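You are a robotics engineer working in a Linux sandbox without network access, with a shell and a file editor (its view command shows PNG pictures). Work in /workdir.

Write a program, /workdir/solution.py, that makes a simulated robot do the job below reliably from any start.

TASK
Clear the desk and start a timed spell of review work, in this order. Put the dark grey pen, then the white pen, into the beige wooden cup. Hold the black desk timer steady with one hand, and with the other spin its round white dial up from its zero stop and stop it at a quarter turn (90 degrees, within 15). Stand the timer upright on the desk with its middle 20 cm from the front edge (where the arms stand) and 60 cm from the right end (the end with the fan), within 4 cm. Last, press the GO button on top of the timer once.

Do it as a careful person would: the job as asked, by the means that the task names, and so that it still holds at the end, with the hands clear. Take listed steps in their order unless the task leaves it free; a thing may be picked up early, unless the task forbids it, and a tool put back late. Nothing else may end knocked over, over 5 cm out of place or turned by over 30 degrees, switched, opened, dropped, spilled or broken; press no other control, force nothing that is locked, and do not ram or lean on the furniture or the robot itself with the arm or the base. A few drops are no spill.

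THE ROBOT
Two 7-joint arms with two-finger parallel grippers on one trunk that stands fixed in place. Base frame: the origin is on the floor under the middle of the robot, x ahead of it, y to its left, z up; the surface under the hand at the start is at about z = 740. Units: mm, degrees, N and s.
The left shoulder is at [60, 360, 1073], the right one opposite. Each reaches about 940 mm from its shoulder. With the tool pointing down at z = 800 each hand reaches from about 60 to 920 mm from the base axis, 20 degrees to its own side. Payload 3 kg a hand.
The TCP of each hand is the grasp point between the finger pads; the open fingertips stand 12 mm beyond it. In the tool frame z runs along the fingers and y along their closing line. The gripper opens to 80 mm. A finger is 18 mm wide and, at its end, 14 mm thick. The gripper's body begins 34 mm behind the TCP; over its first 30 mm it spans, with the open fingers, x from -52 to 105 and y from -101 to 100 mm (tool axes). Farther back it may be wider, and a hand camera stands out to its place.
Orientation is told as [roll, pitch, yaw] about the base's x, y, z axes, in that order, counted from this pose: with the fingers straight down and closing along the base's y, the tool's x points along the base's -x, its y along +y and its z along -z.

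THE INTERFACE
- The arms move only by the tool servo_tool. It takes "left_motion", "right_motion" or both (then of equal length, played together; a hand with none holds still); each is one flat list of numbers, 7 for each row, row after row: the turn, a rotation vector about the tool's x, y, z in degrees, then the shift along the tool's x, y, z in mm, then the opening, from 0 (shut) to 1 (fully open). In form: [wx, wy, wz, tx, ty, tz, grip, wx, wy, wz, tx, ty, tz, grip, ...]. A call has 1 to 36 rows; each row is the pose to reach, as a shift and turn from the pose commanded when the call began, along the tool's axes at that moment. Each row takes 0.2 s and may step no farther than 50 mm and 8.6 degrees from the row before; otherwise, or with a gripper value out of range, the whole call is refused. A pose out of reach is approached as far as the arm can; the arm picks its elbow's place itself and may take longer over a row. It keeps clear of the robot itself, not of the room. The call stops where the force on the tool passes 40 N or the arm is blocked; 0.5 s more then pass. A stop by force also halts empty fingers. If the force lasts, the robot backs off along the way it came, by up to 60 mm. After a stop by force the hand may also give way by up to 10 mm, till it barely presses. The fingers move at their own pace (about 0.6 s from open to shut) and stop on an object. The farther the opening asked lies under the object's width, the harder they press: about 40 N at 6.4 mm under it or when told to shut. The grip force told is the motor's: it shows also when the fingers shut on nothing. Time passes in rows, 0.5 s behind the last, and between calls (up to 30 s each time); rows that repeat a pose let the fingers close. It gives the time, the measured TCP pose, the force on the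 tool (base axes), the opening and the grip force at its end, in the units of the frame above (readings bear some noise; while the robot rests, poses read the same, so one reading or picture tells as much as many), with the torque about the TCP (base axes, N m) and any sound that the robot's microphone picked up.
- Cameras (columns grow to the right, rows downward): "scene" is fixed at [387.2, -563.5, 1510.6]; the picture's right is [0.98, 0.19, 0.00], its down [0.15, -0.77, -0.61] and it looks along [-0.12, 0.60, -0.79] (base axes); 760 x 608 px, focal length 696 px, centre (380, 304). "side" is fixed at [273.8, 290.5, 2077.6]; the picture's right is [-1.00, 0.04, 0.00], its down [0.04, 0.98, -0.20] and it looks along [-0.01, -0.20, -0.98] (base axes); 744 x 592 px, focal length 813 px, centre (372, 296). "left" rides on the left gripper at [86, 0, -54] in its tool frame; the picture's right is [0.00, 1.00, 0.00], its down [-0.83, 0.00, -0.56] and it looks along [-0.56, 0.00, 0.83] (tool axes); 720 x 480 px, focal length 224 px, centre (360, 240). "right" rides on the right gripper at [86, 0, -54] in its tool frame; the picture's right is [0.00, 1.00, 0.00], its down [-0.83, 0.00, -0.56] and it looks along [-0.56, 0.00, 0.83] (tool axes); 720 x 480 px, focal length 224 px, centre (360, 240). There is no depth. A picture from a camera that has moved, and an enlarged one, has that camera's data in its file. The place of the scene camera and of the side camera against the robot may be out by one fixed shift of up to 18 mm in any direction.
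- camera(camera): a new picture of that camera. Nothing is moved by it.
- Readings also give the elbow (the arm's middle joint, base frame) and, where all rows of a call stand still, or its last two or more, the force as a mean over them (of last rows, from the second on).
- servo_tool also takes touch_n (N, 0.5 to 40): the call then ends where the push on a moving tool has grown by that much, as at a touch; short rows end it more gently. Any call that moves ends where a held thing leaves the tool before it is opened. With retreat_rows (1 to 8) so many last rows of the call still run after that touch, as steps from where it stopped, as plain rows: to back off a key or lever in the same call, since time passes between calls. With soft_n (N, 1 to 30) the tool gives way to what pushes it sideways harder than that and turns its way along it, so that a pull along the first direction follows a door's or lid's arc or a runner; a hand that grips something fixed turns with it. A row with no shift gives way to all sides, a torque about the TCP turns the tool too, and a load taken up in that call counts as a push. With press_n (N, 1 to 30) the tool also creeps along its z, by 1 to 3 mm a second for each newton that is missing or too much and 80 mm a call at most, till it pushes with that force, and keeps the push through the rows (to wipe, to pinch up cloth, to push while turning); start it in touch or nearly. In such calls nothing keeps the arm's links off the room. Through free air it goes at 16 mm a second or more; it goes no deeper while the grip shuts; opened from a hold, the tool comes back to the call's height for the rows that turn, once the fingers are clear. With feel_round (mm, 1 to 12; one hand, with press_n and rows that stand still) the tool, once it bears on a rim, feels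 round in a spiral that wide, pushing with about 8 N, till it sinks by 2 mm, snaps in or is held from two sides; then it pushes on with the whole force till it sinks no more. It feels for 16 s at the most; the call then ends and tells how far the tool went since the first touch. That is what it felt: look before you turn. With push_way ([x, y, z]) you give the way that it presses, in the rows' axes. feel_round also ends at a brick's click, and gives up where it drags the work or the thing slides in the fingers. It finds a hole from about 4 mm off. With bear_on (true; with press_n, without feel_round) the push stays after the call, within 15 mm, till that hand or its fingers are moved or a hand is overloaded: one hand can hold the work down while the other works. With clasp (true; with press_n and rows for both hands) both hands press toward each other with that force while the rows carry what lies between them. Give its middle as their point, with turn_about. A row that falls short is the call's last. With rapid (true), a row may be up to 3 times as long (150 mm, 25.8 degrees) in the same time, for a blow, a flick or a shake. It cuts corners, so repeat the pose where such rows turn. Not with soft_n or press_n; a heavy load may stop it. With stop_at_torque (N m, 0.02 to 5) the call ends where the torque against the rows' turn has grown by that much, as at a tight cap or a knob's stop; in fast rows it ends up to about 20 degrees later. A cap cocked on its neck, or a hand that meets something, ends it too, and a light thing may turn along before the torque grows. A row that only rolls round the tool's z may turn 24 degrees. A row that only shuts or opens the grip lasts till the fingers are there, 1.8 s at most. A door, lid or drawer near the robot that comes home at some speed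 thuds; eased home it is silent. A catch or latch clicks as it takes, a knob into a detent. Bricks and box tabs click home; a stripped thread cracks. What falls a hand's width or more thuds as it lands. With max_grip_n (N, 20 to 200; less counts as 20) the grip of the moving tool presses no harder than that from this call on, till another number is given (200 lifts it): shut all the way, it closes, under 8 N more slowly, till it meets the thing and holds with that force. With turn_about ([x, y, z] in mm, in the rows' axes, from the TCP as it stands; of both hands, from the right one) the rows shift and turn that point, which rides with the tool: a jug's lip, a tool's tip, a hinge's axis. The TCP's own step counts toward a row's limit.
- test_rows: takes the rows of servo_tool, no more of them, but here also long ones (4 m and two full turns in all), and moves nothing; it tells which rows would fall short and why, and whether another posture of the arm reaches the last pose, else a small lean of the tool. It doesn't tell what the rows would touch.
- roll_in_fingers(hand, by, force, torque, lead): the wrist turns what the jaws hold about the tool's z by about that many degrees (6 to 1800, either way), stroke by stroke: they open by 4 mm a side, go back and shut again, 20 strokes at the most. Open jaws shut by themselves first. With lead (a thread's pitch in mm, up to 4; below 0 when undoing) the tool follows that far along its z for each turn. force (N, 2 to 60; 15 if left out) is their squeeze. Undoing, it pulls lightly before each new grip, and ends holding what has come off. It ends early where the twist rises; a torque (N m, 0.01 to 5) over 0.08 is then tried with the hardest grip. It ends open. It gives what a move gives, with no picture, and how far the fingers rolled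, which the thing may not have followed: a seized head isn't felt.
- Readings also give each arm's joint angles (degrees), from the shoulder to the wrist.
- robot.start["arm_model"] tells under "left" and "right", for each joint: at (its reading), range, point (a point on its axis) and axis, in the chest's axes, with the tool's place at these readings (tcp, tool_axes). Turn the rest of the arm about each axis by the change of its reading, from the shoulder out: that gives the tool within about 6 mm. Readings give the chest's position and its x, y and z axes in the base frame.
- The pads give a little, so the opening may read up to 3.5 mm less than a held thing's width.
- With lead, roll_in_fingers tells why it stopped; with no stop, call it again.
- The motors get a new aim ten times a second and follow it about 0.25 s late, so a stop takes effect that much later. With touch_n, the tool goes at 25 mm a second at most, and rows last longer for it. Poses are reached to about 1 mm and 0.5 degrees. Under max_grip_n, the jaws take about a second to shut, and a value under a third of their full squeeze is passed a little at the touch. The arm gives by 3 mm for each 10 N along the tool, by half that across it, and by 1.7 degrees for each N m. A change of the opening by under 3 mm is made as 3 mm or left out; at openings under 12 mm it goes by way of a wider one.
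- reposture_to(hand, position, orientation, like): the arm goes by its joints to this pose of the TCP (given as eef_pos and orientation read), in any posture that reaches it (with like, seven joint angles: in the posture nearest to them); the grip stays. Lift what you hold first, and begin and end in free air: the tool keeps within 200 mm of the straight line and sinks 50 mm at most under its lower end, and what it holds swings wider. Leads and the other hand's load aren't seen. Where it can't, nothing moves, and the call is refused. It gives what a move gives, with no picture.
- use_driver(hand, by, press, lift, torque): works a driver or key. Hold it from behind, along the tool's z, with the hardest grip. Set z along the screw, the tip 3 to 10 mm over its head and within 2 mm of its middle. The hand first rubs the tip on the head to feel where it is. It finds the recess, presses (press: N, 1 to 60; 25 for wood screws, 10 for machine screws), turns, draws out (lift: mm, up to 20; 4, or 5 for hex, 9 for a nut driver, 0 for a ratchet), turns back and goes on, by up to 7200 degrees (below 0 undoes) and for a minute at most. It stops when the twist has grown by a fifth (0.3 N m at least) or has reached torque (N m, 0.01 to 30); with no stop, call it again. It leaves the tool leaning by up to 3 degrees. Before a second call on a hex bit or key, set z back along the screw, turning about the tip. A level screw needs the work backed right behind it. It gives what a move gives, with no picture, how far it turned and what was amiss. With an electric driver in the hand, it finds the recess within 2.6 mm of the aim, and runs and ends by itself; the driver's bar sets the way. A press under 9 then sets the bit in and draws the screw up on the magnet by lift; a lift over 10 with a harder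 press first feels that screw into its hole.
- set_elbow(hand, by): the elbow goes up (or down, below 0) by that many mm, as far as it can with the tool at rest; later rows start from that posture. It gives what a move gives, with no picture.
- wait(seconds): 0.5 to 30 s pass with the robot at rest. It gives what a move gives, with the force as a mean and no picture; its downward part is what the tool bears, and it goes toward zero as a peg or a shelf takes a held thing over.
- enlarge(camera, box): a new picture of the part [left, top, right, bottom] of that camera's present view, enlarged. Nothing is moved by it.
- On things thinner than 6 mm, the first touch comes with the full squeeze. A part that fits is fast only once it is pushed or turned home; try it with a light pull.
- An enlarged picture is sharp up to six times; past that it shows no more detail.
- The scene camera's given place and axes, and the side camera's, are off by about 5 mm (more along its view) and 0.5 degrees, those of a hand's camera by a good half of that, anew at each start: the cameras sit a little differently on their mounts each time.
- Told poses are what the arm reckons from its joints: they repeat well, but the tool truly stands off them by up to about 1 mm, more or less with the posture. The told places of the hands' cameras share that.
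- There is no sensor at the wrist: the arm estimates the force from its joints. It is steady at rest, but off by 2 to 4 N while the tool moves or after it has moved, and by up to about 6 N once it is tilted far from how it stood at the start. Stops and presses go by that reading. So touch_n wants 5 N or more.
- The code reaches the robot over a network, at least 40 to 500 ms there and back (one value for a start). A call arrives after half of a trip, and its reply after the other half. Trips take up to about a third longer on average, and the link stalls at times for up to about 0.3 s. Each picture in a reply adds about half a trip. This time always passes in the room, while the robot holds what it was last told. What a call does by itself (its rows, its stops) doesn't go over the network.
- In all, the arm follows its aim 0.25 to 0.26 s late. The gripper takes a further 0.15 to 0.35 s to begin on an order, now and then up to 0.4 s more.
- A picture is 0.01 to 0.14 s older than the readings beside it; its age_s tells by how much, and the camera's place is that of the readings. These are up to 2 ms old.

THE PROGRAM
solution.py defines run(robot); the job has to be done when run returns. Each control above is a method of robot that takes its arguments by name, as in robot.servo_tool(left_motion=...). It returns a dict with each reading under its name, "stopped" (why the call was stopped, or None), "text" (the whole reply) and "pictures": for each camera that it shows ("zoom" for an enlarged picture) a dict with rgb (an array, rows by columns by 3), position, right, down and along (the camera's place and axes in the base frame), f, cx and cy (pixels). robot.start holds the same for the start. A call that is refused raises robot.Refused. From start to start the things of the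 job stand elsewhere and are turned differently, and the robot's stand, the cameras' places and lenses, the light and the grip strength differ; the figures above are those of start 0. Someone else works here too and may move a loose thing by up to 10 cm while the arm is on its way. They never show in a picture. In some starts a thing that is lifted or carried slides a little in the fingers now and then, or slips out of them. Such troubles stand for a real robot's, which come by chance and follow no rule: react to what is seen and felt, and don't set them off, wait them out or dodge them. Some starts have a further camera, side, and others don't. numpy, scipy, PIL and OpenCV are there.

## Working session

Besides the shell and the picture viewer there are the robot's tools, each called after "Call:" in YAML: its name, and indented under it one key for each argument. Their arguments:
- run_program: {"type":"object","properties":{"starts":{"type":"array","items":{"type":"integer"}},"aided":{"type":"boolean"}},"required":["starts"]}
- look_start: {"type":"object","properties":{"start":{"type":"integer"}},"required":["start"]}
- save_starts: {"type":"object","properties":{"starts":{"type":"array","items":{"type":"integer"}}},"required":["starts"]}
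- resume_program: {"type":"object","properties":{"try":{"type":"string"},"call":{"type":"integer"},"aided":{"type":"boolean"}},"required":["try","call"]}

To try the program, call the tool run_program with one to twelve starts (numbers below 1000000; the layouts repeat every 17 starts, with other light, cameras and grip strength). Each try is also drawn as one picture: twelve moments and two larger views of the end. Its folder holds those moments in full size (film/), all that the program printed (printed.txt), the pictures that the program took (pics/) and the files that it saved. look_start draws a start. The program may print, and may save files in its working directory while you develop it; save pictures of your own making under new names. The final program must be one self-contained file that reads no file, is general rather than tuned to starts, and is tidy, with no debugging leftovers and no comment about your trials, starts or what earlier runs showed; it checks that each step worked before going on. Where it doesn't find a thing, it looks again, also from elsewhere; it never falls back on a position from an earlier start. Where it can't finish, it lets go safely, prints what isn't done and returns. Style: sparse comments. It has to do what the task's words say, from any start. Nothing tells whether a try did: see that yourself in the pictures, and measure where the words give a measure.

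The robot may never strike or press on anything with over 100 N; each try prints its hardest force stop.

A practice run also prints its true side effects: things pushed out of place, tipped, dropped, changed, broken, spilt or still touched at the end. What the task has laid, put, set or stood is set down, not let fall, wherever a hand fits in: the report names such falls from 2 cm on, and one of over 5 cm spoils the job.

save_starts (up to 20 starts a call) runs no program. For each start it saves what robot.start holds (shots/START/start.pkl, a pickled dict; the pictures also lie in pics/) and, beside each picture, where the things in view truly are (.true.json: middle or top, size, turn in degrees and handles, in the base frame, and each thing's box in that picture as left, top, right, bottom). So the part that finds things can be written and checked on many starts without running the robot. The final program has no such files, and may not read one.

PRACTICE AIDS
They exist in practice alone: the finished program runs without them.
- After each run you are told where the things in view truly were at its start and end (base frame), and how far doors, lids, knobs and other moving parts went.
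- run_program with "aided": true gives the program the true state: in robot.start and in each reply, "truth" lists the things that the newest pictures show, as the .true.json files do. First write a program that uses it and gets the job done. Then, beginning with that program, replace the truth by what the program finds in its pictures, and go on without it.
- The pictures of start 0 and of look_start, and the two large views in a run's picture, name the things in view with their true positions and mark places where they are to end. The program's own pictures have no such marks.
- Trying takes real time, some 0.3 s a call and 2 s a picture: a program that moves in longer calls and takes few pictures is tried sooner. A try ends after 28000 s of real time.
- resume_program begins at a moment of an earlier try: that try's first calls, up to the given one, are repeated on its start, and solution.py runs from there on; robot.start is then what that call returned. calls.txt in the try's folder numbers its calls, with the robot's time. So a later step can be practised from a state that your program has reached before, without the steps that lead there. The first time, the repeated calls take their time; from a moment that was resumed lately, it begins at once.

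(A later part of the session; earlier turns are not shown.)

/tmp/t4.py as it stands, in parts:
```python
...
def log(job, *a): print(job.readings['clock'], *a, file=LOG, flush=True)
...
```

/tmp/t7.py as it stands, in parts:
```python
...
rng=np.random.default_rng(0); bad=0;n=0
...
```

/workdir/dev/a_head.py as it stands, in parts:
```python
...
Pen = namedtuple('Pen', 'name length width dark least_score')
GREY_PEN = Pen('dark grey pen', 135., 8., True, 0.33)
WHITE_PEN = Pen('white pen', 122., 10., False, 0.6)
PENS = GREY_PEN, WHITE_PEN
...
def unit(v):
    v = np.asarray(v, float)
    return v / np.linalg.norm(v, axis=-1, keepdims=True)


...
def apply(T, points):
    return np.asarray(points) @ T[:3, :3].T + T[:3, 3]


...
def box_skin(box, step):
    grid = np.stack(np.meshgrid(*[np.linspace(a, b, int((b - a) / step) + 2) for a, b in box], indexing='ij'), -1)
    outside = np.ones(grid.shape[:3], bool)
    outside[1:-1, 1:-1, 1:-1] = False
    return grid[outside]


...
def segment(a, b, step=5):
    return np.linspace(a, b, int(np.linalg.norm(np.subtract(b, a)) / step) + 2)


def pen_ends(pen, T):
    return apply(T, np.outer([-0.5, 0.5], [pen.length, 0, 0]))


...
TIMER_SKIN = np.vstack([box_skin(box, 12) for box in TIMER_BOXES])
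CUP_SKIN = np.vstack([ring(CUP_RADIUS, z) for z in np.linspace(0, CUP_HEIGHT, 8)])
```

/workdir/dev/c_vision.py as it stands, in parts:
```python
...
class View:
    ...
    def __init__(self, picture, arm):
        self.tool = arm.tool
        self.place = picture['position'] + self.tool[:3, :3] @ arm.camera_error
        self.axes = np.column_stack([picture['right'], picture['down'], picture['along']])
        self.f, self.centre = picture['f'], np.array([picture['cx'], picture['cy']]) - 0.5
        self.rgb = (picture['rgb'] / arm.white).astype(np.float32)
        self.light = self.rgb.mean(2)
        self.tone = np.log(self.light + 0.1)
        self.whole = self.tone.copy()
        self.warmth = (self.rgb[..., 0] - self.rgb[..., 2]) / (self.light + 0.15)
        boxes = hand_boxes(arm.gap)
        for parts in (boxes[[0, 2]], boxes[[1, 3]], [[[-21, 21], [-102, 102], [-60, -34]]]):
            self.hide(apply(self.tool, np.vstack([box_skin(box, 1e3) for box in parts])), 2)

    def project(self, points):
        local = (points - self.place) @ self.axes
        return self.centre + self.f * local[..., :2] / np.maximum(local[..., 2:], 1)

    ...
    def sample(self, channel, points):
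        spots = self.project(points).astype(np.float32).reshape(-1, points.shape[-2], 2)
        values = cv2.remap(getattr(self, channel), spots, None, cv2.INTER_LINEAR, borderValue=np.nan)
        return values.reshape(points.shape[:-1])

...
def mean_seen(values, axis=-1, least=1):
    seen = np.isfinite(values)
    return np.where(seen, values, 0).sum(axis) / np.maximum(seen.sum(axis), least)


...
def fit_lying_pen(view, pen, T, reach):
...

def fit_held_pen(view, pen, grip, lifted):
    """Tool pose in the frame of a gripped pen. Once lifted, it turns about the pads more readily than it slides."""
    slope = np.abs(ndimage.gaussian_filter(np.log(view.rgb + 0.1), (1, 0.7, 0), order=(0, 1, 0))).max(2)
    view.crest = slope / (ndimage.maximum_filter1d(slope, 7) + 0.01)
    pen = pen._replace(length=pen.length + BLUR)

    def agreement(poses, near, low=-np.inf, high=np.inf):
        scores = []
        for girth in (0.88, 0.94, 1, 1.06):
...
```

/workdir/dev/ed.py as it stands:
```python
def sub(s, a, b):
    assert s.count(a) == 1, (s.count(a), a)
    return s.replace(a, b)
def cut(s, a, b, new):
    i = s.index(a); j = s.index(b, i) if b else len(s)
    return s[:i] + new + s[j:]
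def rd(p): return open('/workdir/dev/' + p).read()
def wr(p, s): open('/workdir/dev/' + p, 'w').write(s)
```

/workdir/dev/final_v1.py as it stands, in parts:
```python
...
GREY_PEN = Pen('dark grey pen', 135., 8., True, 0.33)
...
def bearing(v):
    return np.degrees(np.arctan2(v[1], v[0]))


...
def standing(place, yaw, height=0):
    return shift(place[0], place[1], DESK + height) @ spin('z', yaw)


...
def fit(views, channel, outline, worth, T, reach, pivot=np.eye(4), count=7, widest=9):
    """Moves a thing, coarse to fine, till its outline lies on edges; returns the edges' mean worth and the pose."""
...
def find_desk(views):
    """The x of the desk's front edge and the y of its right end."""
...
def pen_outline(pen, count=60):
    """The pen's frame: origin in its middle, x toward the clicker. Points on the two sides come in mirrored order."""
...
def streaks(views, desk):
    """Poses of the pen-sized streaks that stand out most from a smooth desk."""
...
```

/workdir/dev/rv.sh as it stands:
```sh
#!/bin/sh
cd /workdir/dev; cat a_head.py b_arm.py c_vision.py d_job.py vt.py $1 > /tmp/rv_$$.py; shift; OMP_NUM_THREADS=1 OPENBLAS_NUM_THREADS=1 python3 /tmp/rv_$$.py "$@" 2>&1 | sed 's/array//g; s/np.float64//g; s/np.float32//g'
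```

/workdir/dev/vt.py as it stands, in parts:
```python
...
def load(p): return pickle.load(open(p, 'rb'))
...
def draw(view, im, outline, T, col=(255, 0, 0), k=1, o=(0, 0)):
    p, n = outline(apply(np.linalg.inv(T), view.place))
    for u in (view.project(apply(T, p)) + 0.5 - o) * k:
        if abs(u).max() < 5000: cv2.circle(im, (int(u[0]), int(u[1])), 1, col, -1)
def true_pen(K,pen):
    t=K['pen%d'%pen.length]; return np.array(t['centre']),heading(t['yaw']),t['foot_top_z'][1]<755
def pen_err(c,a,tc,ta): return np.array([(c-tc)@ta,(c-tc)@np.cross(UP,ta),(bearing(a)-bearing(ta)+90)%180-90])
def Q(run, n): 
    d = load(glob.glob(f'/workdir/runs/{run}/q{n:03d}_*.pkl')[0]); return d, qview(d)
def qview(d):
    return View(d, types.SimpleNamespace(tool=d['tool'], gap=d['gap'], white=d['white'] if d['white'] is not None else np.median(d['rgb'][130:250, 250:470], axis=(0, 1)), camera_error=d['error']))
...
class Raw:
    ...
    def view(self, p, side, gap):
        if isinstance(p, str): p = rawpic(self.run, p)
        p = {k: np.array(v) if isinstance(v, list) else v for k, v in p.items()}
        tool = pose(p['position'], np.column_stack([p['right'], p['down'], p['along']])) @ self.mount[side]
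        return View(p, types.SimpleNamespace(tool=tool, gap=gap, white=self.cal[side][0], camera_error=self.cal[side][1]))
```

```bash
cd /workdir; cat runs/034_start200/solution.py; sed -n 70,84p runs/031_start200/calls.txt; cat runs/034_start200/calls.txt | tail -3
```

```text
def run(robot):
    s = robot.start
    print({k: s[k] for k in ('clock', 'stopped', 'right_eef_pos', 'right_force', 'right_finger_gap', 'right_finger_force', 'left_eef_pos', 'left_force', 'left_finger_gap')})
70 103.5 s enlarge
71 107.4 s servo_tool
72 112.2 s servo_tool
73 112.2 s camera
74 113.9 s servo_tool
75 114.0 s camera
76 116.0 s servo_tool
77 119.5 s servo_tool
78 120.3 s servo_tool
79 121.3 s servo_tool
80 122.1 s servo_tool
81 122.9 s servo_tool
82 124.1 s servo_tool
83 126.2 s servo_tool
84 129.6 s servo_tool
77 119.5 s servo_tool
78 120.3 s servo_tool
79 121.3 s servo_tool
```

```bash
cd /workdir; cat > solution.py <<'E'
def run(robot):
    s = robot.start
    keys = ('clock', 'stopped', 'right_eef_pos', 'right_orientation', 'right_force', 'right_finger_gap', 'right_finger_force')
    print({k: s[k] for k in keys})
    r = robot.servo_tool(right_motion=[0, 0, 0, 0, 0, 0, 0], max_grip_n=150)
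    print({k: r[k] for k in keys})
E
```

```text
(no output)
```

Call:
resume_program:
  try: "031_start200"
  call: 78

```text
start 200: the program ran to its end; ended at 121 s after 1 calls; force stops 1, the hardest at 40 N; side effects: none; picture: runs/035_start200/film.png
truly, at the start (base frame, mm): pen middle [536.0, 389.0, 744.0], turned -74.0 degrees; wooden pen cup middle [400.0, -156.0, 782.0], turned 7.0 degrees; pen middle [405.0, 27.0, 745.0], turned 22.0 degrees; desk timer middle [576.0, 47.0, 782.0], turned -109.0 degrees; timer dial middle [559.0, 82.0, 784.0], turned to 0.0 degrees (shut 0.0, open 300.0); desk front strip top [470.0, 300.0, 740.0], turned -90.0 degrees; timer start button middle [566.0, 19.0, 823.0], slid to -0.0 (shut 0.0, open 2.0); rubber stamp middle [720.0, -330.0, 779.0], turned -85.0 degrees; booklet middle [743.0, 432.0, 747.0], its own corners [[739.0, 306.0, 743.0], [746.0, 310.0, 745.0], [634.0, 488.0, 740.0], [628.0, 484.0, 740.0]], 52% lying open; note sheet middle [752.0, 419.0, 749.0], its own corners [[735.0, 311.0, 743.0], [853.0, 376.0, 752.0], [769.0, 526.0, 752.0], [652.0, 461.0, 741.0]], 100% lying open; right arrow key middle [774.0, 310.0, 746.0], slid to -0.0 (shut 0.0, open 1.0); up arrow key middle [791.0, 333.0, 747.0], slid to -0.0 (shut 0.0, open 1.0); letter z key middle [774.0, 522.0, 747.0], slid to -0.0 (shut 0.0, open 1.0); control key middle [752.0, 560.0, 746.0], slid to -0.0 (shut 0.0, open 1.0); letter d key middle [796.0, 495.0, 748.0], slid to -0.0 (shut 0.0, open 1.0); right shift key middle [793.0, 311.0, 747.0], slid to -0.0 (shut 0.0, open 1.0)
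truly, at the end (base frame, mm): pen middle [442.0, 263.0, 744.0], turned -81.0 degrees; wooden pen cup middle [400.0, -156.0, 782.0], turned 7.0 degrees; pen middle [405.0, 27.0, 745.0], turned 22.0 degrees; desk timer middle [576.0, 47.0, 782.0], turned -109.0 degrees; timer dial middle [559.0, 82.0, 784.0], turned to 0.0 degrees (shut 0.0, open 300.0); desk front strip top [470.0, 300.0, 740.0], turned -90.0 degrees; timer start button middle [566.0, 19.0, 823.0], slid to -0.0 (shut 0.0, open 2.0); right arrow key middle [774.0, 310.0, 746.0], slid to -0.0 (shut 0.0, open 1.0); right shift key middle [793.0, 311.0, 747.0], slid to -0.0 (shut 0.0, open 1.0); up arrow key middle [791.0, 333.0, 747.0], slid to -0.0 (shut 0.0, open 1.0); note sheet middle [752.0, 419.0, 749.0], its own corners [[735.0, 311.0, 743.0], [853.0, 376.0, 752.0], [769.0, 526.0, 752.0], [652.0, 461.0, 741.0]], 100% lying open; booklet middle [743.0, 432.0, 747.0], its own corners [[739.0, 306.0, 743.0], [746.0, 310.0, 745.0], [634.0, 488.0, 740.0], [628.0, 484.0, 740.0]], 52% lying open; mouse back button middle [816.0, 229.0, 767.0], slid to -0.0 (shut 0.0, open 1.0); enter key middle [812.0, 318.0, 748.0], slid to -0.0 (shut 0.0, open 1.0); quote key middle [809.0, 344.0, 748.0], slid to -0.0 (shut 0.0, open 1.0); computer mouse middle [825.0, 206.0, 758.0], turned -77.0 degrees
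truly, parts that move: timer dial turns from 0 (shut) to 300 (open) degrees: 0 at the start, 0 to 0 on the way, 0 at the end; timer start button slides from 0 (shut) to 2 (open) mm: -0 at the start, -0 to -0 on the way, -0 at the end; right arrow key slides from 0 (shut) to 1 (open) mm: -0 at the start, -0 to -0 on the way, -0 at the end; up arrow key slides from 0 (shut) to 1 (open) mm: -0 at the start, -0 to -0 on the way, -0 at the end; letter z key slides from 0 (shut) to 1 (open) mm: -0 at the start, -0 to -0 on the way, -0 at the end; control key slides from 0 (shut) to 1 (open) mm: -0 at the start, -0 to -0 on the way, -0 at the end; letter d key slides from 0 (shut) to 1 (open) mm: -0 at the start, -0 to -0 on the way, -0 at the end; right shift key slides from 0 (shut) to 1 (open) mm: -0 at the start, -0 to -0 on the way, -0 at the end
{'clock': 120.3, 'stopped': None, 'right_eef_pos': [447.5, 225.9, 755.1], 'right_orientation': [0.0, 29.9, -80.7], 'right_force': [-0.6, 2.1, 4.1], 'right_finger_gap': 28.3, 'right_finger_force': 0.6}
{'clock': 121.3, 'stopped': 'stopped in row 1 (right hand): the force on the tool passed its limit at 40 N (the readings are from after the stop); the commanded pose is now the measured one', 'right_eef_pos': [447.4, 225.9, 755.2], 'right_orientation': [-0.4, 29.8, -80.8], 'right_force': [0.1, 0.4, -0.7], 'right_finger_gap': 10.6, 'right_finger_force': 1.6}
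```

```bash
cd /workdir; cat > solution.py <<'E'
def run(robot):
    s = robot.start
    keys = ('stopped', 'right_eef_pos', 'right_force', 'right_finger_gap', 'right_finger_force')
    r = robot.servo_tool(right_motion=[0, 0, 0, 0.4, 0, -0.7, 0.35] * 2)
    print({k: r[k] for k in keys})
    r = robot.servo_tool(right_motion=[0, 0, 0, 0, 0, 0, 0])
    print({k: r[k] for k in keys})
E
grep -h -A1 "SHORT take_pen.*mm 0.6" runs/0[23]*/log.txt | grep SHORT | sed 's/.*left \([0-9.]*\) .*/\1/' | sort -n | uniq -c | tr '\n' ' '
```

```text
      1 1.4       1 1.6       1 1.7       1 1.8       1 1.9       1 2.0       7 2.1       8 2.2       4 2.3       4 2.4       1 2.5       1 2.8 
```

Call:
resume_program:
  try: "031_start200"
  call: 78

```text
start 200: the program ran to its end; ended at 123 s after 2 calls; force stops 0; side effects: pen grey is still touched; picture: runs/036_start200/film.png
truly, at the start (base frame, mm): pen middle [536.0, 389.0, 744.0], turned -74.0 degrees; wooden pen cup middle [400.0, -156.0, 782.0], turned 7.0 degrees; pen middle [405.0, 27.0, 745.0], turned 22.0 degrees; desk timer middle [576.0, 47.0, 782.0], turned -109.0 degrees; timer dial middle [559.0, 82.0, 784.0], turned to 0.0 degrees (shut 0.0, open 300.0); desk front strip top [470.0, 300.0, 740.0], turned -90.0 degrees; timer start button middle [566.0, 19.0, 823.0], slid to -0.0 (shut 0.0, open 2.0); rubber stamp middle [720.0, -330.0, 779.0], turned -85.0 degrees; booklet middle [743.0, 432.0, 747.0], its own corners [[739.0, 306.0, 743.0], [746.0, 310.0, 745.0], [634.0, 488.0, 740.0], [628.0, 484.0, 740.0]], 52% lying open; note sheet middle [752.0, 419.0, 749.0], its own corners [[735.0, 311.0, 743.0], [853.0, 376.0, 752.0], [769.0, 526.0, 752.0], [652.0, 461.0,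 741.0]], 100% lying open; right arrow key middle [774.0, 310.0, 746.0], slid to -0.0 (shut 0.0, open 1.0); up arrow key middle [791.0, 333.0, 747.0], slid to -0.0 (shut 0.0, open 1.0); letter z key middle [774.0, 522.0, 747.0], slid to -0.0 (shut 0.0, open 1.0); control key middle [752.0, 560.0, 746.0], slid to -0.0 (shut 0.0, open 1.0); letter d key middle [796.0, 495.0, 748.0], slid to -0.0 (shut 0.0, open 1.0); right shift key middle [793.0, 311.0, 747.0], slid to -0.0 (shut 0.0, open 1.0)
truly, at the end (base frame, mm): pen middle [442.0, 263.0, 745.0], turned -81.0 degrees; wooden pen cup middle [400.0, -156.0, 782.0], turned 7.0 degrees; pen middle [405.0, 27.0, 745.0], turned 22.0 degrees; desk timer middle [576.0, 47.0, 782.0], turned -109.0 degrees; timer dial middle [559.0, 82.0, 784.0], turned to 0.0 degrees (shut 0.0, open 300.0); desk front strip top [470.0, 300.0, 740.0], turned -90.0 degrees; timer start button middle [566.0, 19.0, 823.0], slid to -0.0 (shut 0.0, open 2.0); right arrow key middle [774.0, 310.0, 746.0], slid to -0.0 (shut 0.0, open 1.0); right shift key middle [793.0, 311.0, 747.0], slid to -0.0 (shut 0.0, open 1.0); up arrow key middle [791.0, 333.0, 747.0], slid to -0.0 (shut 0.0, open 1.0); note sheet middle [752.0, 419.0, 749.0], its own corners [[735.0, 311.0, 743.0], [853.0, 376.0, 752.0], [769.0, 526.0, 752.0], [652.0, 461.0, 741.0]], 100% lying open; booklet middle [743.0, 432.0, 747.0], its own corners [[739.0, 306.0, 743.0], [746.0, 310.0, 745.0], [634.0, 488.0, 740.0], [628.0, 484.0, 740.0]], 52% lying open; mouse back button middle [816.0, 229.0, 767.0], slid to -0.0 (shut 0.0, open 1.0); enter key middle [812.0, 318.0, 748.0], slid to -0.0 (shut 0.0, open 1.0); quote key middle [809.0, 344.0, 748.0], slid to -0.0 (shut 0.0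, open 1.0); computer mouse middle [825.0, 206.0, 758.0], turned -77.0 degrees
truly, parts that move: timer dial turns from 0 (shut) to 300 (open) degrees: 0 at the start, 0 to 0 on the way, 0 at the end; timer start button slides from 0 (shut) to 2 (open) mm: -0 at the start, -0 to -0 on the way, -0 at the end; right arrow key slides from 0 (shut) to 1 (open) mm: -0 at the start, -0 to -0 on the way, -0 at the end; up arrow key slides from 0 (shut) to 1 (open) mm: -0 at the start, -0 to -0 on the way, -0 at the end; letter z key slides from 0 (shut) to 1 (open) mm: -0 at the start, -0 to -0 on the way, -0 at the end; control key slides from 0 (shut) to 1 (open) mm: -0 at the start, -0 to -0 on the way, -0 at the end; letter d key slides from 0 (shut) to 1 (open) mm: -0 at the start, -0 to -0 on the way, -0 at the end; right shift key slides from 0 (shut) to 1 (open) mm: -0 at the start, -0 to -0 on the way, -0 at the end
{'stopped': None, 'right_eef_pos': [447.5, 225.9, 755.1], 'right_force': [-0.4, 2.3, 3.8], 'right_finger_gap': 28.3, 'right_finger_force': 0.6}
{'stopped': None, 'right_eef_pos': [447.6, 225.8, 755.1], 'right_force': [0.3, 2.4, 1.9], 'right_finger_gap': 7.6, 'right_finger_force': 30.8}
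```

```bash
cd /workdir; cp dev/final_v1.py solution.py; cd dev; cat > v39.py <<'E'
r=Raw('031_start200',200)
def variant(view, pen, T, reach, mode):
    def worth(step):
        worths = np.tanh((-2 if pen.dark else 7) * step)
        cone = np.r_[:5, -5:0]
        worths[:, cone] = np.abs(worths[:, cone])
        return worths
    ways = [standing(T[:3, 3], bearing(T[:3, 0]) + turn, pen.width / 2) for turn in (0, 180)]
    res=[fit([view], 'tone', pen_outline(pen), worth, way, reach, count=15, widest=2) for way in ways]
    if mode>=1:
        res+=[fit([view], 'tone', pen_outline(pen), worth, P, [0,0,4,10,9,0], count=15, widest=1) for _,P in list(res)]
    if mode==2:
        res=[fit([view], 'tone', pen_outline(pen), worth, way, reach, count=15, widest=1) for way in ways]
    if mode==3:
        res=[fit([view], 'tone', pen_outline(pen), worth, way, reach, count=21, widest=1.2) for way in ways]
    return max(res,key=first)
for names,z in ((('053','054'),'055'),(('078','079'),'080'),(('106','107'),'108'),(('130','131'),'132'),(('153','154'),'155')):
    views=[r.view(n,s,80) for n,s in zip(names,('left','right'))]
    desk=find_desk(views); T=streaks(views,desk)[0]; v=r.view(z,'left',80)
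    out=[]
    for mode in range(4):
        t=time.time(); s,P=variant(v,GREY_PEN,T,[0,0,9,30,14,0],mode); out.append('%.2f %s %d %.1fs|'%(s,P[:2,3].round(),bearing(P[:3,0]),time.time()-t))
    print(z,T[:2,3],round(bearing(T[:3,0])),*out)
E
sh rv.sh v39.py
```

```text
055 [437.  258.5] 102 0.32 [435. 265.] 98 0.2s| 0.54 [441. 262.] -80 0.4s| 0.54 [441. 263.] -80 0.6s| 0.52 [441. 261.] -80 1.0s|
080 [438.5 258.5] 102 0.35 [435. 265.] 98 0.2s| 0.49 [442. 261.] -80 0.3s| 0.51 [442. 263.] -80 0.6s| 0.51 [442. 263.] -80 1.0s|
108 [438.  258.5] 96 0.33 [434. 263.] 98 0.2s| 0.54 [440. 263.] -81 0.3s| 0.54 [440. 263.] -81 0.5s| 0.51 [440. 260.] -81 1.0s|
132 [436.  263.5] 96 0.55 [440. 263.] -81 0.2s| 0.55 [440. 263.] -81 0.3s| 0.55 [440. 263.] -81 0.5s| 0.55 [440. 263.] -81 1.0s|
155 [436.  258.5] 96 0.34 [434. 266.] 98 0.2s| 0.50 [440. 263.] -81 0.4s| 0.49 [440. 261.] -81 0.5s| 0.50 [440. 263.] -81 1.0s|
```

```bash
cd /workdir/dev; cat > v40.py <<'E'
def variant(view, pen, T, reach, mode):
    def worth(step):
        worths = np.tanh((-2 if pen.dark else 7) * step)
        cone = np.r_[:5, -5:0]
        worths[:, cone] = np.abs(worths[:, cone])
        return worths
    ways = [standing(T[:3, 3], bearing(T[:3, 0]) + turn, pen.width / 2) for turn in (0, 180)]
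    res=[fit([view], 'tone', pen_outline(pen), worth, way, reach, count=15, widest=2 if mode<2 else 1) for way in ways]
    if mode==1:
        res+=[fit([view], 'tone', pen_outline(pen), worth, P, [0,0,4,10,9,0], count=15, widest=1) for _,P in list(res)]
    score,T=max(res,key=first)
    too_pale = pen.dark and mean_seen(view.sample('light', segment(*pen_ends(pen, T)))) > 0.68
    return 0 if too_pale else score, T
part=int(sys.argv[1])
runs=sorted({os.path.dirname(f) for f in glob.glob('/workdir/runs/*/q*_find_pens.pkl')})[part::2]
out=[]
for run in runs:
    fs=sorted(glob.glob(run+'/q*.pkl')); last=[]; st=None
    for f in fs:
        if f.endswith('look_over_desk.pkl') or f.endswith('_survey.pkl'): last=(last+[f])[-2:]; st=None
        if not f.endswith('find_pens.pkl') or len(last)<2: continue
        d=load(f); v=qview(d)
        def hide(v):
            v.hide(apply(d['timer'], TIMER_SKIN), 4); v.hide(d['cup']+CUP_SKIN,4)
        if st is None:
            views=[qview(load(x)) for x in last]; desk=find_desk(views)
            if desk is None: continue
            for x in views: hide(x)
            st=streaks(views,desk)
        hide(v)
        T=min(st,key=lambda T:np.linalg.norm(v.project(T[:3,3])-[360,240]))
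        if np.linalg.norm(v.project(T[:3,3])-[360,240])>200: continue
        for pen in PENS:
            key='pen%d'%pen.length
            row=[run[14:],f[-18:-14],pen.length]
            for mode in range(3):
                s,P=variant(v,pen,T,[0,0,9,30,14,0],mode)
                e=pen_err(P[:3,3],P[:3,0],*true_pen(d['truth'],pen)[:2]) if key in d['truth'] and true_pen(d['truth'],pen)[2] else np.full(3,999.)
                row.append((s,e))
            out.append(row)
pickle.dump(out,open('/tmp/v40_%d.pkl'%part,'wb'))
E
(sh rv.sh v40.py 0 > /tmp/o0 2>&1 &) ; timeout 570 sh rv.sh v40.py 1; cat /tmp/o0
```

```text
(no output)
```

```bash
cd /workdir/dev; sleep 20; ls -la /tmp/v40_*; cat > /tmp/an.py <<'E'
import pickle, numpy as np
np.set_printoptions(precision=2, suppress=True, linewidth=170)
R=pickle.load(open('/tmp/v40_0.pkl','rb'))+pickle.load(open('/tmp/v40_1.pkl','rb'))
for L in (135,122):
    rows=[r for r in R if r[2]==L]
    good=lambda e: abs(e[0])<30 and abs(e[1])<13 and abs(e[2])<10
    pos=[r for r in rows if any(good(e) for s,e in r[3:])]; neg=[r for r in rows if not any(good(e) for s,e in r[3:])]
    print(L,len(pos),len(neg))
    for m in range(3):
        s=np.sort([r[3+m][0] for r in pos]); n=np.sort([r[3+m][0] for r in neg])[::-1]
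        e=np.abs([r[3+m][1] for r in pos])
        print(' mode',m,'low',s[:8],'neg',n[:8],'err max',e.max(0),'p95',np.percentile(e,95,axis=0))
    print([(r[0],r[1],round(r[4][0],2),r[4][1].round().tolist()) for r in sorted(neg,key=lambda r:-r[4][0])[:5]])
E
python3 /tmp/an.py | sed 's/np.float32//g; s/np.float64//g'
```

```text
-rw-r--r-- 1 agent agent 88540 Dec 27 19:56 /tmp/v40_1.pklTraceback (most recent call last):
  File "/tmp/an.py", line 3, in <module>
    R=pickle.load(open('/tmp/v40_0.pkl','rb'))+pickle.load(open('/tmp/v40_1.pkl','rb'))
                  ~~~~^^^^^^^^^^^^^^^^^^^^^^^
FileNotFoundError: [Errno 2] No such file or directory: '/tmp/v40_0.pkl'
```

```bash
cd /workdir/dev; for i in $(seq 50); do [ -f /tmp/v40_0.pkl ] && break; sleep 5; done; cat /tmp/o0; python3 /tmp/an.py | sed 's/np.float32//g; s/np.float64//g'
```

```text
135 104 303
 mode 0 low [0.35 0.4  0.41 0.43 0.44 0.44 0.44 0.44] neg [0.39 0.38 0.38 0.38 0.32 0.3  0.3  0.3 ] err max [12.75  6.49  1.06] p95 [4.13 3.61 0.69]
 mode 1 low [0.35 0.4  0.41 0.43 0.44 0.44 0.44 0.44] neg [0.4  0.39 0.38 0.38 0.38 0.32 0.32 0.31] err max [6.28 6.49 1.06] p95 [3.97 3.6  0.69]
 mode 2 low [0.31 0.35 0.38 0.42 0.43 0.44 0.44 0.44] neg [0.41 0.39 0.39 0.38 0.38 0.37 0.35 0.34] err max [21.63  6.49  1.14] p95 [11.6   3.71  0.66]
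[('029_start3', 'q053', (0.4), [-965.0, -170.0, 78.0]), ('018_start15', 'q004', (0.39), [-221.0, 29.0, -36.0]), ('018_start15', 'q016', (0.38), [999.0, 999.0, 999.0]), ('015_start2', 'q004', (0.38), [229.0, -685.0, -2.0]), ('015_start2', 'q019', (0.38), [999.0, 999.0, 999.0])]
122 162 245
 mode 0 low [0.51 0.76 0.78 0.8  0.83 0.83 0.84 0.84] neg [0.59 0.59 0.59 0.59 0.58 0.58 0.57 0.56] err max [39.    5.08  1.13] p95 [2.99 3.61 0.69]
 mode 1 low [0.6  0.76 0.78 0.8  0.83 0.83 0.84 0.84] neg [0.59 0.59 0.59 0.59 0.59 0.58 0.57 0.56] err max [26.99  5.08  1.13] p95 [3.   3.61 0.71]
 mode 2 low [0.47 0.76 0.78 0.8  0.83 0.83 0.84 0.84] neg [0.6  0.6  0.6  0.59 0.59 0.59 0.58 0.58] err max [43.12  5.08  1.13] p95 [3.05 3.61 0.71]
[('021_start105', 'q025', (0.59), [143.0, 456.0, -63.0]), ('029_start3', 'q007', (0.59), [-716.0, -66.0, -25.0]), ('018_start16', 'q024', (0.59), [-407.0, 723.0, 75.0]), ('029_start14', 'q031', (0.59), [409.0, -320.0, 22.0]), ('015_start3', 'q007', (0.59), [-717.0, -66.0, -24.0])]
```

```bash
cd /workdir/dev; cat > v41.py <<'E'
R=pickle.load(open('/tmp/v40_0.pkl','rb'))+pickle.load(open('/tmp/v40_1.pkl','rb'))
good=lambda e: abs(e[0])<30 and abs(e[1])<13 and abs(e[2])<10
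ims=[];lab=[]
for L,k in ((135,6),(122,3)):
    rows=[r for r in R if r[2]==L]
    pos=[r for r in rows if any(good(e) for s,e in r[3:])]; neg=[r for r in rows if not any(good(e) for s,e in r[3:])]
    pick=sorted(neg,key=lambda r:-r[4][0])[:k]+sorted(pos,key=lambda r:r[4][0])[:k//3]
    for r in pick:
        d,v=Q(r[0],int(r[1][1:])); im=cv2.resize(d['rgb'],(400,267),interpolation=cv2.INTER_AREA)
        cv2.putText(im,'%s %s %d %.2f'%(r[0],r[1],L,r[4][0]),(3,14),0,0.5,(255,0,0),1); ims.append(im)
Image.fromarray(np.vstack([np.hstack(ims[i:i+4]) for i in (0,4,8)])).save('/workdir/v/negs.png')
E
sh rv.sh v41.py; cd /workdir; python3 - <<'E'
import glob,re,numpy as np
S={135:[],122:[]}
for f in glob.glob('runs/*/log.txt'):
    L=open(f).read().splitlines(); tk=False
    for l in L:
        w=l.split()
        if len(w)>2 and w[1]=='>': tk=w[2]=='take_pen'
        if tk and len(w)>4 and w[2]=='fit_lying_pen': S[int(w[3])].append(float(w[4]))
for k,v in S.items(): print(k,len(v),np.sort(v)[:40])
E
```

```text
Traceback (most recent call last):
  File "<stdin>", line 8, in <module>
ValueError: invalid literal for int() with base 10: '135.0'
```

View /workdir/v/negs.png

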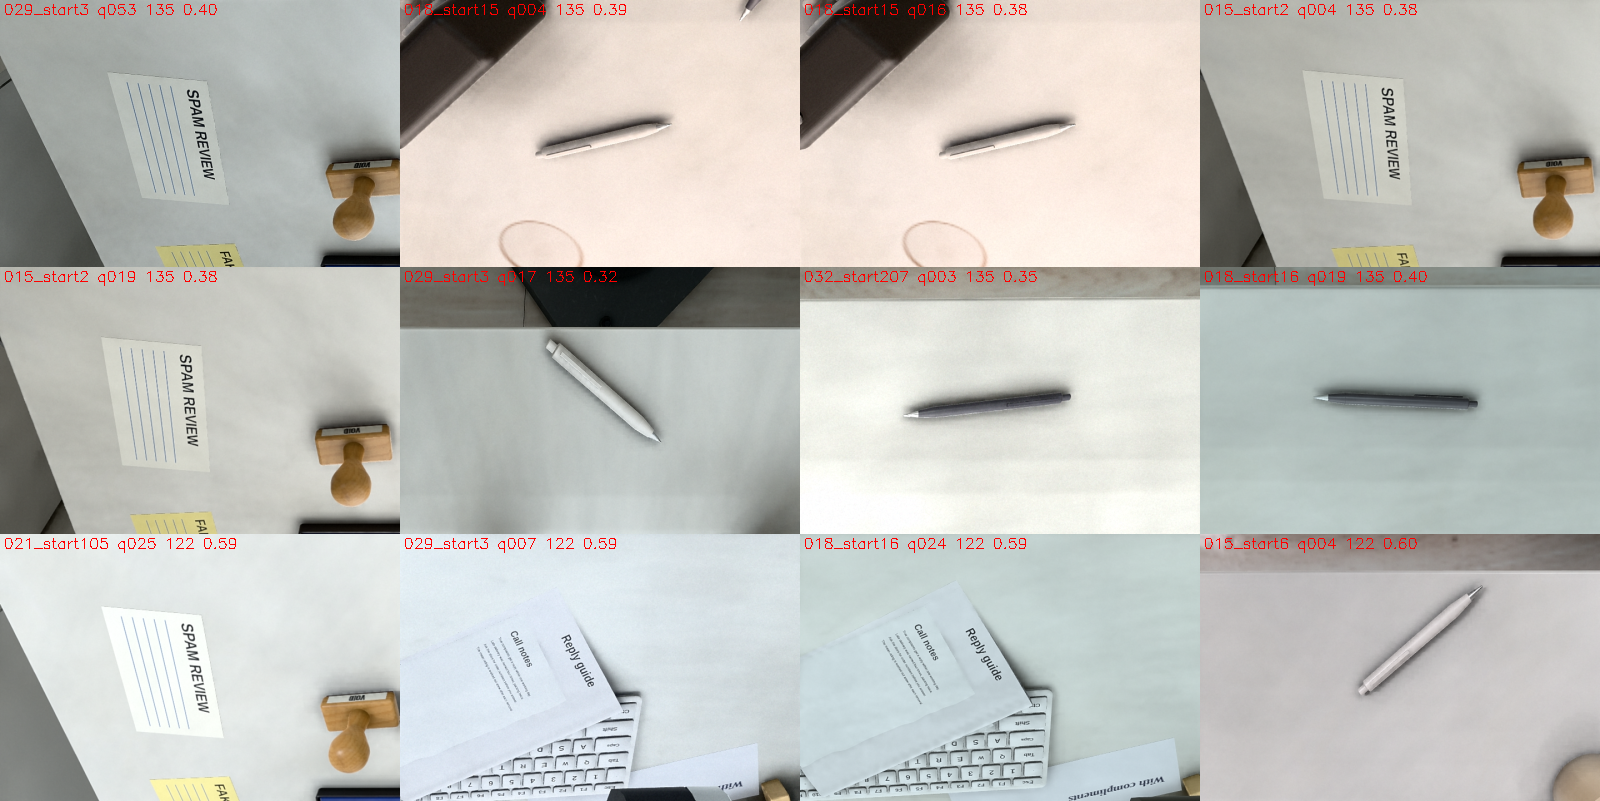

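```bash
cd /workdir/dev; cat > v42.py <<'E'
def variant(view, pen, T, reach):
    def worth(step):
        worths = np.tanh((-2 if pen.dark else 7) * step)
        cone = np.r_[:5, -5:0]
        worths[:, cone] = np.abs(worths[:, cone])
        return worths
    ways = [standing(T[:3, 3], bearing(T[:3, 0]) + turn, pen.width / 2) for turn in (0, 180)]
    res=[fit([view], 'tone', pen_outline(pen), worth, way, reach, count=15, widest=2) for way in ways]
    res+=[fit([view], 'tone', pen_outline(pen), worth, P, [0,0,3,20,9,0], count=15, widest=1) for _,P in list(res)]
    return max(res,key=first)
part=int(sys.argv[1])
runs=sorted({os.path.dirname(f) for f in glob.glob('/workdir/runs/*/q*_find_pens.pkl')})[part::2]
out=[]
for run in runs:
    fs=sorted(glob.glob(run+'/q*.pkl')); last=[]; st=None
    for f in fs:
        if f.endswith('look_over_desk.pkl') or f.endswith('_survey.pkl'): last=(last+[f])[-2:]; st=None
        if not f.endswith('find_pens.pkl') or len(last)<2: continue
        d=load(f); v=qview(d)
        def hide(v):
            v.hide(apply(d['timer'], TIMER_SKIN), 4); v.hide(d['cup']+CUP_SKIN,4)
        if st is None:
            views=[qview(load(x)) for x in last]; desk=find_desk(views)
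            if desk is None: continue
            for x in views: hide(x)
            st=streaks(views,desk)
        hide(v)
        T=min(st,key=lambda T:np.linalg.norm(v.project(T[:3,3])-[360,240]))
        if np.linalg.norm(v.project(T[:3,3])-[360,240])>200: continue
        for pen in PENS:
            key='pen%d'%pen.length
            s,P=variant(v,pen,T,[0,0,9,30,14,0])
            e=pen_err(P[:3,3],P[:3,0],*true_pen(d['truth'],pen)[:2]) if key in d['truth'] and true_pen(d['truth'],pen)[2] else np.full(3,999.)
            side=unit(np.cross(P[:3,0],v.place-P[:3,3]))
            patch=v.sample('light',P[:3,3]+np.arange(-80,81,2.)[None,:,None]*P[:3,0]+np.arange(-20,20.1,0.5)[:,None,None]*side)
            out.append(dict(run=run[14:],q=f[-18:-14],L=pen.length,s=s,e=e,P=P,T=T,patch=patch))
pickle.dump(out,open('/tmp/v42_%d.pkl'%part,'wb'))
E
rm -f /tmp/v42_*; (sh rv.sh v42.py 0 > /tmp/o0 2>&1 &) ; timeout 500 sh rv.sh v42.py 1; for i in $(seq 14); do [ -f /tmp/v42_0.pkl ] && break; sleep 5; done; cat /tmp/o0; ls /tmp/v42_*
```

```text
/tmp/v42_0.pkl
/tmp/v42_1.pkl
```

```bash
cd /workdir/dev; cat > /tmp/an.py <<'E'
import pickle, numpy as np, warnings
warnings.simplefilter('ignore')
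np.set_printoptions(precision=2, suppress=True, linewidth=170)
R=pickle.load(open('/tmp/v42_0.pkl','rb'))+pickle.load(open('/tmp/v42_1.pkl','rb'))
good=lambda e: abs(e[0])<30 and abs(e[1])<13 and abs(e[2])<10
A=np.arange(-80,81,2.); B=np.arange(-20,20.1,.5)
for L in (135,122):
    rows=[r for r in R if r['L']==L]
    pos=[r for r in rows if good(r['e'])]; neg=[r for r in rows if not good(r['e']) and r['s']>(0.22 if L==135 else 0.45)]
    print(L,len(pos),len(neg),'err max',np.abs([r['e'] for r in pos]).max(0))
    def f(name,fn):
        p=np.sort([fn(r) for r in pos]); n=np.sort([fn(r) for r in neg])
        print(' ',name,'pos',p[:4],p[-4:],'neg',n[:5],n[-5:])
    f('s',lambda r:r['s'])
    body=lambda r,w=2:r['patch'][np.abs(B)<=w][:,np.abs(A)<=40]
    f('mean',lambda r:np.nanmean(body(r)))
    f('p80',lambda r:np.nanpercentile(body(r),80))
    f('p90',lambda r:np.nanpercentile(body(r),90))
    def sides(r,fn):
        return fn([np.nanmedian(np.nanmin(r['patch'][(B*w>L*0+4)&(B*w<9)][:,np.abs(A)<=40],0)) for w in (1,-1)])/np.nanmedian(body(r))
    f('shadow max',lambda r:sides(r,max)); f('shadow min',lambda r:sides(r,min))
    f('std along',lambda r:np.nanstd(np.nanmean(body(r),0)))
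E
python3 /tmp/an.py
```

```text
135 104 218 err max [6.28 6.49 1.06]
  s pos [0.35 0.42 0.43 0.44] [0.82 0.83 0.83 0.84] neg [0.22 0.22 0.22 0.22 0.22] [0.41 0.41 0.41 0.41 0.42]
  mean pos [0.22 0.23 0.23 0.23] [0.46 0.46 0.51 0.52] neg [0.43 0.47 0.5  0.51 0.52] [0.92 0.95 0.95 0.96 1.  ]
  p80 pos [0.28 0.28 0.28 0.29] [0.53 0.54 0.54 0.67] neg [0.56 0.6  0.61 0.61 0.64] [1.22 1.23 1.23 1.24 1.27]
  p90 pos [0.29 0.3  0.31 0.31] [0.59 0.61 0.62 0.8 ] neg [0.6  0.62 0.64 0.64 0.67] [1.23 1.23 1.27 1.28 1.3 ]
  shadow max pos [1.34 1.43 1.47 1.48] [2.39 2.4  2.45 2.95] neg [0.75 0.9  0.9  0.92 0.93] [1.56 1.58 1.61 1.65 1.67]
  shadow min pos [0.73 0.74 0.75 0.81] [1.61 1.62 1.64 1.73] neg [0.38 0.39 0.45 0.46 0.47] [1.36 1.36 1.37 1.38 1.39]
  std along pos [0.01 0.01 0.01 0.01] [0.04 0.04 0.04 0.05] neg [0.01 0.01 0.01 0.01 0.01] [0.34 0.34 0.35 0.36 0.37]
122 162 28 err max [14.2   5.13  1.13]
  s pos [0.72 0.76 0.78 0.8 ] [0.98 0.98 0.98 0.98] neg [0.48 0.49 0.49 0.5  0.5 ] [0.58 0.59 0.59 0.59 0.6 ]
  mean pos [0.74 0.74 0.76 0.76] [1.15 1.16 1.16 1.22] neg [0.96 0.96 0.97 0.98 0.99] [1.12 1.12 1.13 1.19 1.26]
  p80 pos [0.8  0.8  0.83 0.84] [1.21 1.21 1.23 1.28] neg [0.97 0.97 0.98 0.99 0.99] [1.13 1.14 1.14 1.19 1.27]
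  p90 pos [0.81 0.82 0.87 0.87] [1.22 1.23 1.23 1.28] neg [0.97 0.97 0.99 1.   1.  ] [1.13 1.14 1.14 1.2  1.27]
  shadow max pos [0.44 0.45 0.48 0.49] [1.02 1.05 1.15 1.16] neg [0.62 0.64 0.67 0.7  0.7 ] [0.97 0.97 0.97 0.97 0.98]
  shadow min pos [0.22 0.23 0.24 0.25] [0.59 0.59 0.59 0.6 ] neg [0.13 0.18 0.19 0.2  0.22] [0.54 0.55 0.56 0.56 0.67]
  std along pos [0.01 0.01 0.01 0.01] [0.08 0.08 0.08 0.09] neg [0. 0. 0. 0. 0.] [0.01 0.02 0.02 0.02 0.02]
```

```bash
cd /workdir/dev; cat >> /tmp/an.py <<'E'
    if L==135:
        for k in (0.5,1,1.5):
            f('s+%.1f p80'%k,lambda r:r['s']+k*(0.6-np.nanpercentile(body(r),80)))
            f('s+%.1f mean'%k,lambda r:r['s']+k*(0.6-np.nanmean(body(r))))
            f('s+%.1f p75 axis'%k,lambda r:r['s']+k*(0.6-np.nanpercentile(body(r,0),75)))
        g=lambda r:r['s']+(0.6-np.nanpercentile(body(r),80))
        for r in sorted(pos,key=g)[:3]+sorted(neg,key=g)[-6:]: print(r['run'],r['q'],'%.2f %.2f %.2f'%(r['s'],np.nanmean(body(r)),np.nanpercentile(body(r),80)),r['e'].round())
E
python3 /tmp/an.py | sed -n 9,27p
```

```text
  s+0.5 p80 pos [0.49 0.53 0.53 0.54] [0.93 0.93 0.95 0.95] neg [-0.06 -0.04  0.02  0.03  0.03] [0.28 0.29 0.29 0.32 0.36]
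  s+0.5 mean pos [0.52 0.56 0.57 0.57] [0.95 0.95 0.96 0.96] neg [0.02 0.05 0.08 0.1  0.1 ] [0.37 0.38 0.38 0.38 0.4 ]
  s+0.5 p75 axis pos [0.54 0.56 0.56 0.57] [0.93 0.93 0.94 0.95] neg [-0.05 -0.03  0.03  0.03  0.04] [0.32 0.32 0.32 0.37 0.4 ]
  s+1.0 p80 pos [0.56 0.59 0.61 0.63] [1.04 1.05 1.05 1.06] neg [-0.34 -0.31 -0.3  -0.27 -0.27] [0.27 0.28 0.29 0.3  0.32]
  s+1.0 mean pos [0.61 0.66 0.68 0.69] [1.08 1.09 1.09 1.09] neg [-0.18 -0.13 -0.07 -0.05 -0.05] [0.39 0.39 0.41 0.41 0.44]
  s+1.0 p75 axis pos [0.61 0.65 0.66 0.66] [1.05 1.05 1.05 1.06] neg [-0.33 -0.29 -0.29 -0.26 -0.26] [0.35 0.37 0.37 0.37 0.41]
  s+1.5 p80 pos [0.59 0.62 0.69 0.69] [1.17 1.17 1.18 1.2 ] neg [-0.64 -0.62 -0.59 -0.57 -0.56] [0.26 0.28 0.28 0.28 0.32]
  s+1.5 mean pos [0.66 0.77 0.78 0.79] [1.22 1.22 1.23 1.23] neg [-0.38 -0.31 -0.23 -0.21 -0.19] [0.42 0.43 0.44 0.47 0.52]
  s+1.5 p75 axis pos [0.65 0.71 0.73 0.73] [1.17 1.17 1.18 1.21] neg [-0.62 -0.6  -0.55 -0.55 -0.55] [0.38 0.38 0.42 0.42 0.42]
024_start113 q003 0.50 0.42 0.54 [ 2. -2.  1.]
032_start204 q012 0.52 0.51 0.53 [ 1. -1.  0.]
018_start16 q019 0.45 0.39 0.44 [ 2.  4. -1.]
018_start15 q016 0.38 0.62 0.71 [999. 999. 999.]
021_start13 q046 0.28 0.47 0.61 [999. 999. 999.]
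021_start102 q011 0.28 0.54 0.60 [-154.  376.  -62.]
024_start115 q024 0.30 0.51 0.61 [999. 999. 999.]
024_start115 q005 0.26 0.43 0.56 [ 308. -232.  -84.]
018_start15 q004 0.39 0.58 0.68 [-221.   29.  -36.]
122 162 28 err max [14.2   5.13  1.13]
```

```bash
cd /workdir/dev; python3 - <<'E'
from ed import *
s=rd('c_vision.py')
s=cut(s,"    ways = [standing(T[:3, 3], bearing(T[:3, 0]) + turn, pen.width / 2) for turn in (0, 180)]","def fit_held_pen",
'''    fits = []
    for turn in (0, 180):
        start = standing(T[:3, 3], bearing(T[:3, 0]) + turn, pen.width / 2)
        # The second, narrower search tells the pen from its shadow.
        for part, widest in ((1, 2), (0.65, 1)):
            fits.append(fit([view], 'tone', pen_outline(pen), worth, start, np.multiply(reach, part), count=15,
                            widest=widest))
            start = fits[-1][1]
    score, T = max(fits, key=first)
    if pen.dark:
        barrel = view.sample('light', apply(T, box_skin([[-40, 40], [-2, 2], [0, 0]], 2)))
        score += 0.6 - np.percentile([1, *barrel[np.isfinite(barrel)]], 80)
    return score, T


''')
wr('c_vision.py',s)
s=rd('a_head.py')
s=sub(s,"8., True, 0.33)","8., True, 0.43)"); s=sub(s,"10., False, 0.6)","10., False, 0.64)")
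wr('a_head.py',s)
E
cat > v43.py <<'E'
part=int(sys.argv[1]); rng=np.random.default_rng(part); out=[]
for f in sorted(glob.glob('/workdir/runs/*/q*_check_pen.pkl'))[part::2]:
    d=load(f); v=qview(d)
    c=[(np.linalg.norm(true_pen(d['truth'],p)[0]-d['tool'][:3,3]),i) for i,p in enumerate(PENS) if 'pen%d'%p.length in d['truth']]
    if not c or min(c)[0]>110: continue
    pen=PENS[min(c)[1]]; tc,ta,_=true_pen(d['truth'],pen)
    high=d['tool'][2,3]>805; k=1 if high else 0.4
    T=standing(tc+k*rng.uniform(-4,4,3),bearing(ta)+k*rng.uniform(-2,2),4)
    s,P=fit_lying_pen(v,pen,T,[0,0,7,18,10,0] if high else [0,0,4,10,4,0])
    out.append((f[14:-14],pen.length,high,s,pen_err(P[:3,3],P[:3,0],tc,ta)))
pickle.dump(out,open('/tmp/v43_%d.pkl'%part,'wb'))
E
rm -f /tmp/v43_*; (sh rv.sh v43.py 0 > /tmp/o0 2>&1 &) ; timeout 500 sh rv.sh v43.py 1; for i in $(seq 14); do [ -f /tmp/v43_0.pkl ] && break; sleep 5; done; cat /tmp/o0; python3 - <<'E'
import pickle,numpy as np
np.set_printoptions(precision=2, suppress=True, linewidth=170)
R=pickle.load(open('/tmp/v43_0.pkl','rb'))+pickle.load(open('/tmp/v43_1.pkl','rb'))
for L in (135,122):
  for h in (True,False):
    r=[x for x in R if x[1]==L and x[2]==h]; e=np.abs([x[4] for x in r])
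    print(L,h,len(r),np.sort([x[3] for x in r])[:8],'err p90',np.percentile(e,90,axis=0),'max',e.max(0))
    print('   ',[(x[0],round(float(x[3]),2),x[4].round().tolist()) for x in sorted(r,key=lambda x:x[3])[:3]])
E
```

```text
135 True 60 [0.54 0.55 0.63 0.63 0.69 0.69 0.69 0.69] err p90 [2.93 1.99 0.59] max [4.14 3.28 0.95]
    [('032_start200/q014', 0.54, [-2.0, 0.0, 0.0]), ('024_start115/q006', 0.55, [0.0, -1.0, -1.0]), ('015_start3/q009', 0.63, [1.0, 2.0, -0.0])]
135 False 60 [0.59 0.62 0.62 0.64 0.66 0.67 0.72 0.72] err p90 [3.45 2.21 0.6 ] max [10.86  3.01  0.83]
    [('024_start115/q007', 0.59, [1.0, -1.0, -1.0]), ('032_start200/q015', 0.62, [-2.0, 0.0, 0.0]), ('021_start106/q014', 0.62, [-0.0, -0.0, -0.0])]
122 True 57 [0.8  0.81 0.82 0.82 0.82 0.83 0.84 0.84] err p90 [2.9  2.39 0.62] max [35.23  9.64  0.94]
    [('021_start103/q024', 0.8, [-4.0, 3.0, -0.0]), ('018_start16/q046', 0.81, [-1.0, 1.0, 1.0]), ('016_start7/q023', 0.82, [1.0, 2.0, 0.0])]
122 False 57 [0.73 0.75 0.77 0.77 0.78 0.79 0.81 0.81] err p90 [3.1  2.26 0.65] max [11.44  2.96  1.17]
    [('025_start116/q018', 0.73, [-0.0, -1.0, -1.0]), ('021_start103/q025', 0.75, [5.0, 2.0, -0.0]), ('021_start105/q036', 0.77, [1.0, 1.0, 1.0])]
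```

```bash
cd /workdir/dev; python3 - <<'E'
import pickle,numpy as np
R=pickle.load(open('/tmp/v43_0.pkl','rb'))+pickle.load(open('/tmp/v43_1.pkl','rb'))
for x in R:
    if abs(x[4][0])>5: print(x[0],x[1],x[2],'%.2f'%x[3],x[4].round(1))
E
cat > v44.py <<'E'
R=pickle.load(open('/tmp/v43_0.pkl','rb'))+pickle.load(open('/tmp/v43_1.pkl','rb'))
ims=[]
for x in R:
    if abs(x[4][0])>6:
        run,q=x[0].split('/'); d,v=Q(run,int(q[1:])); pen=[p for p in PENS if p.length==x[1]][0]; tc,ta,_=true_pen(d['truth'],pen)
        def worth(step):
            worths = np.tanh((-2 if pen.dark else 7) * step); cone = np.r_[:5, -5:0]; worths[:, cone] = np.abs(worths[:, cone]); return worths
        o=[]
        for turn in (0,180):
            P=standing(tc,bearing(ta)+turn,pen.width/2)
            for part,w in((1,2),(.65,1)):
                s,P=fit([v],'tone',pen_outline(pen),worth,P,np.multiply([0,0,4,10,4,0],part),count=15,widest=w); o.append('%.2f %.0f'%(s,pen_err(P[:3,3],P[:3,0],tc,ta)[0]))
        print(x[0],o)
        im=d['rgb'].copy(); draw(v,im,pen_outline(pen),standing(tc+ta*x[4][0],bearing(ta),pen.width/2)); ims.append(im[60:460,260:460])
Image.fromarray(np.hstack(ims)).save('/workdir/v/al.png')
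E
sh rv.sh v44.py
```

```text
024_start112/q006 135.0 False 0.88 [10.5 -0.  -0. ]
015_start1/q019 122.0 False 0.86 [11.4  2.4  1.2]
018_start16/q015 135.0 False 0.72 [5.1 1.5 0.4]
021_start105/q007 135.0 False 1.02 [10.9  2.1  0.7]
024_start115/q019 122.0 True 0.92 [-35.2   9.6  -0.2]
032_start200/q029 122.0 True 0.87 [5.1 2.  0.1]
024_start112/q006 ['0.59 1', '0.60 1', '0.69 11', '0.69 11']
015_start1/q019 ['0.84 4', '0.85 4', '0.86 11', '0.86 11']
021_start105/q007 ['0.68 2', '0.71 2', '0.70 11', '0.75 11']
024_start115/q019 ['0.20 -12', '0.21 -15', '0.20 -12', '0.21 -18']
```

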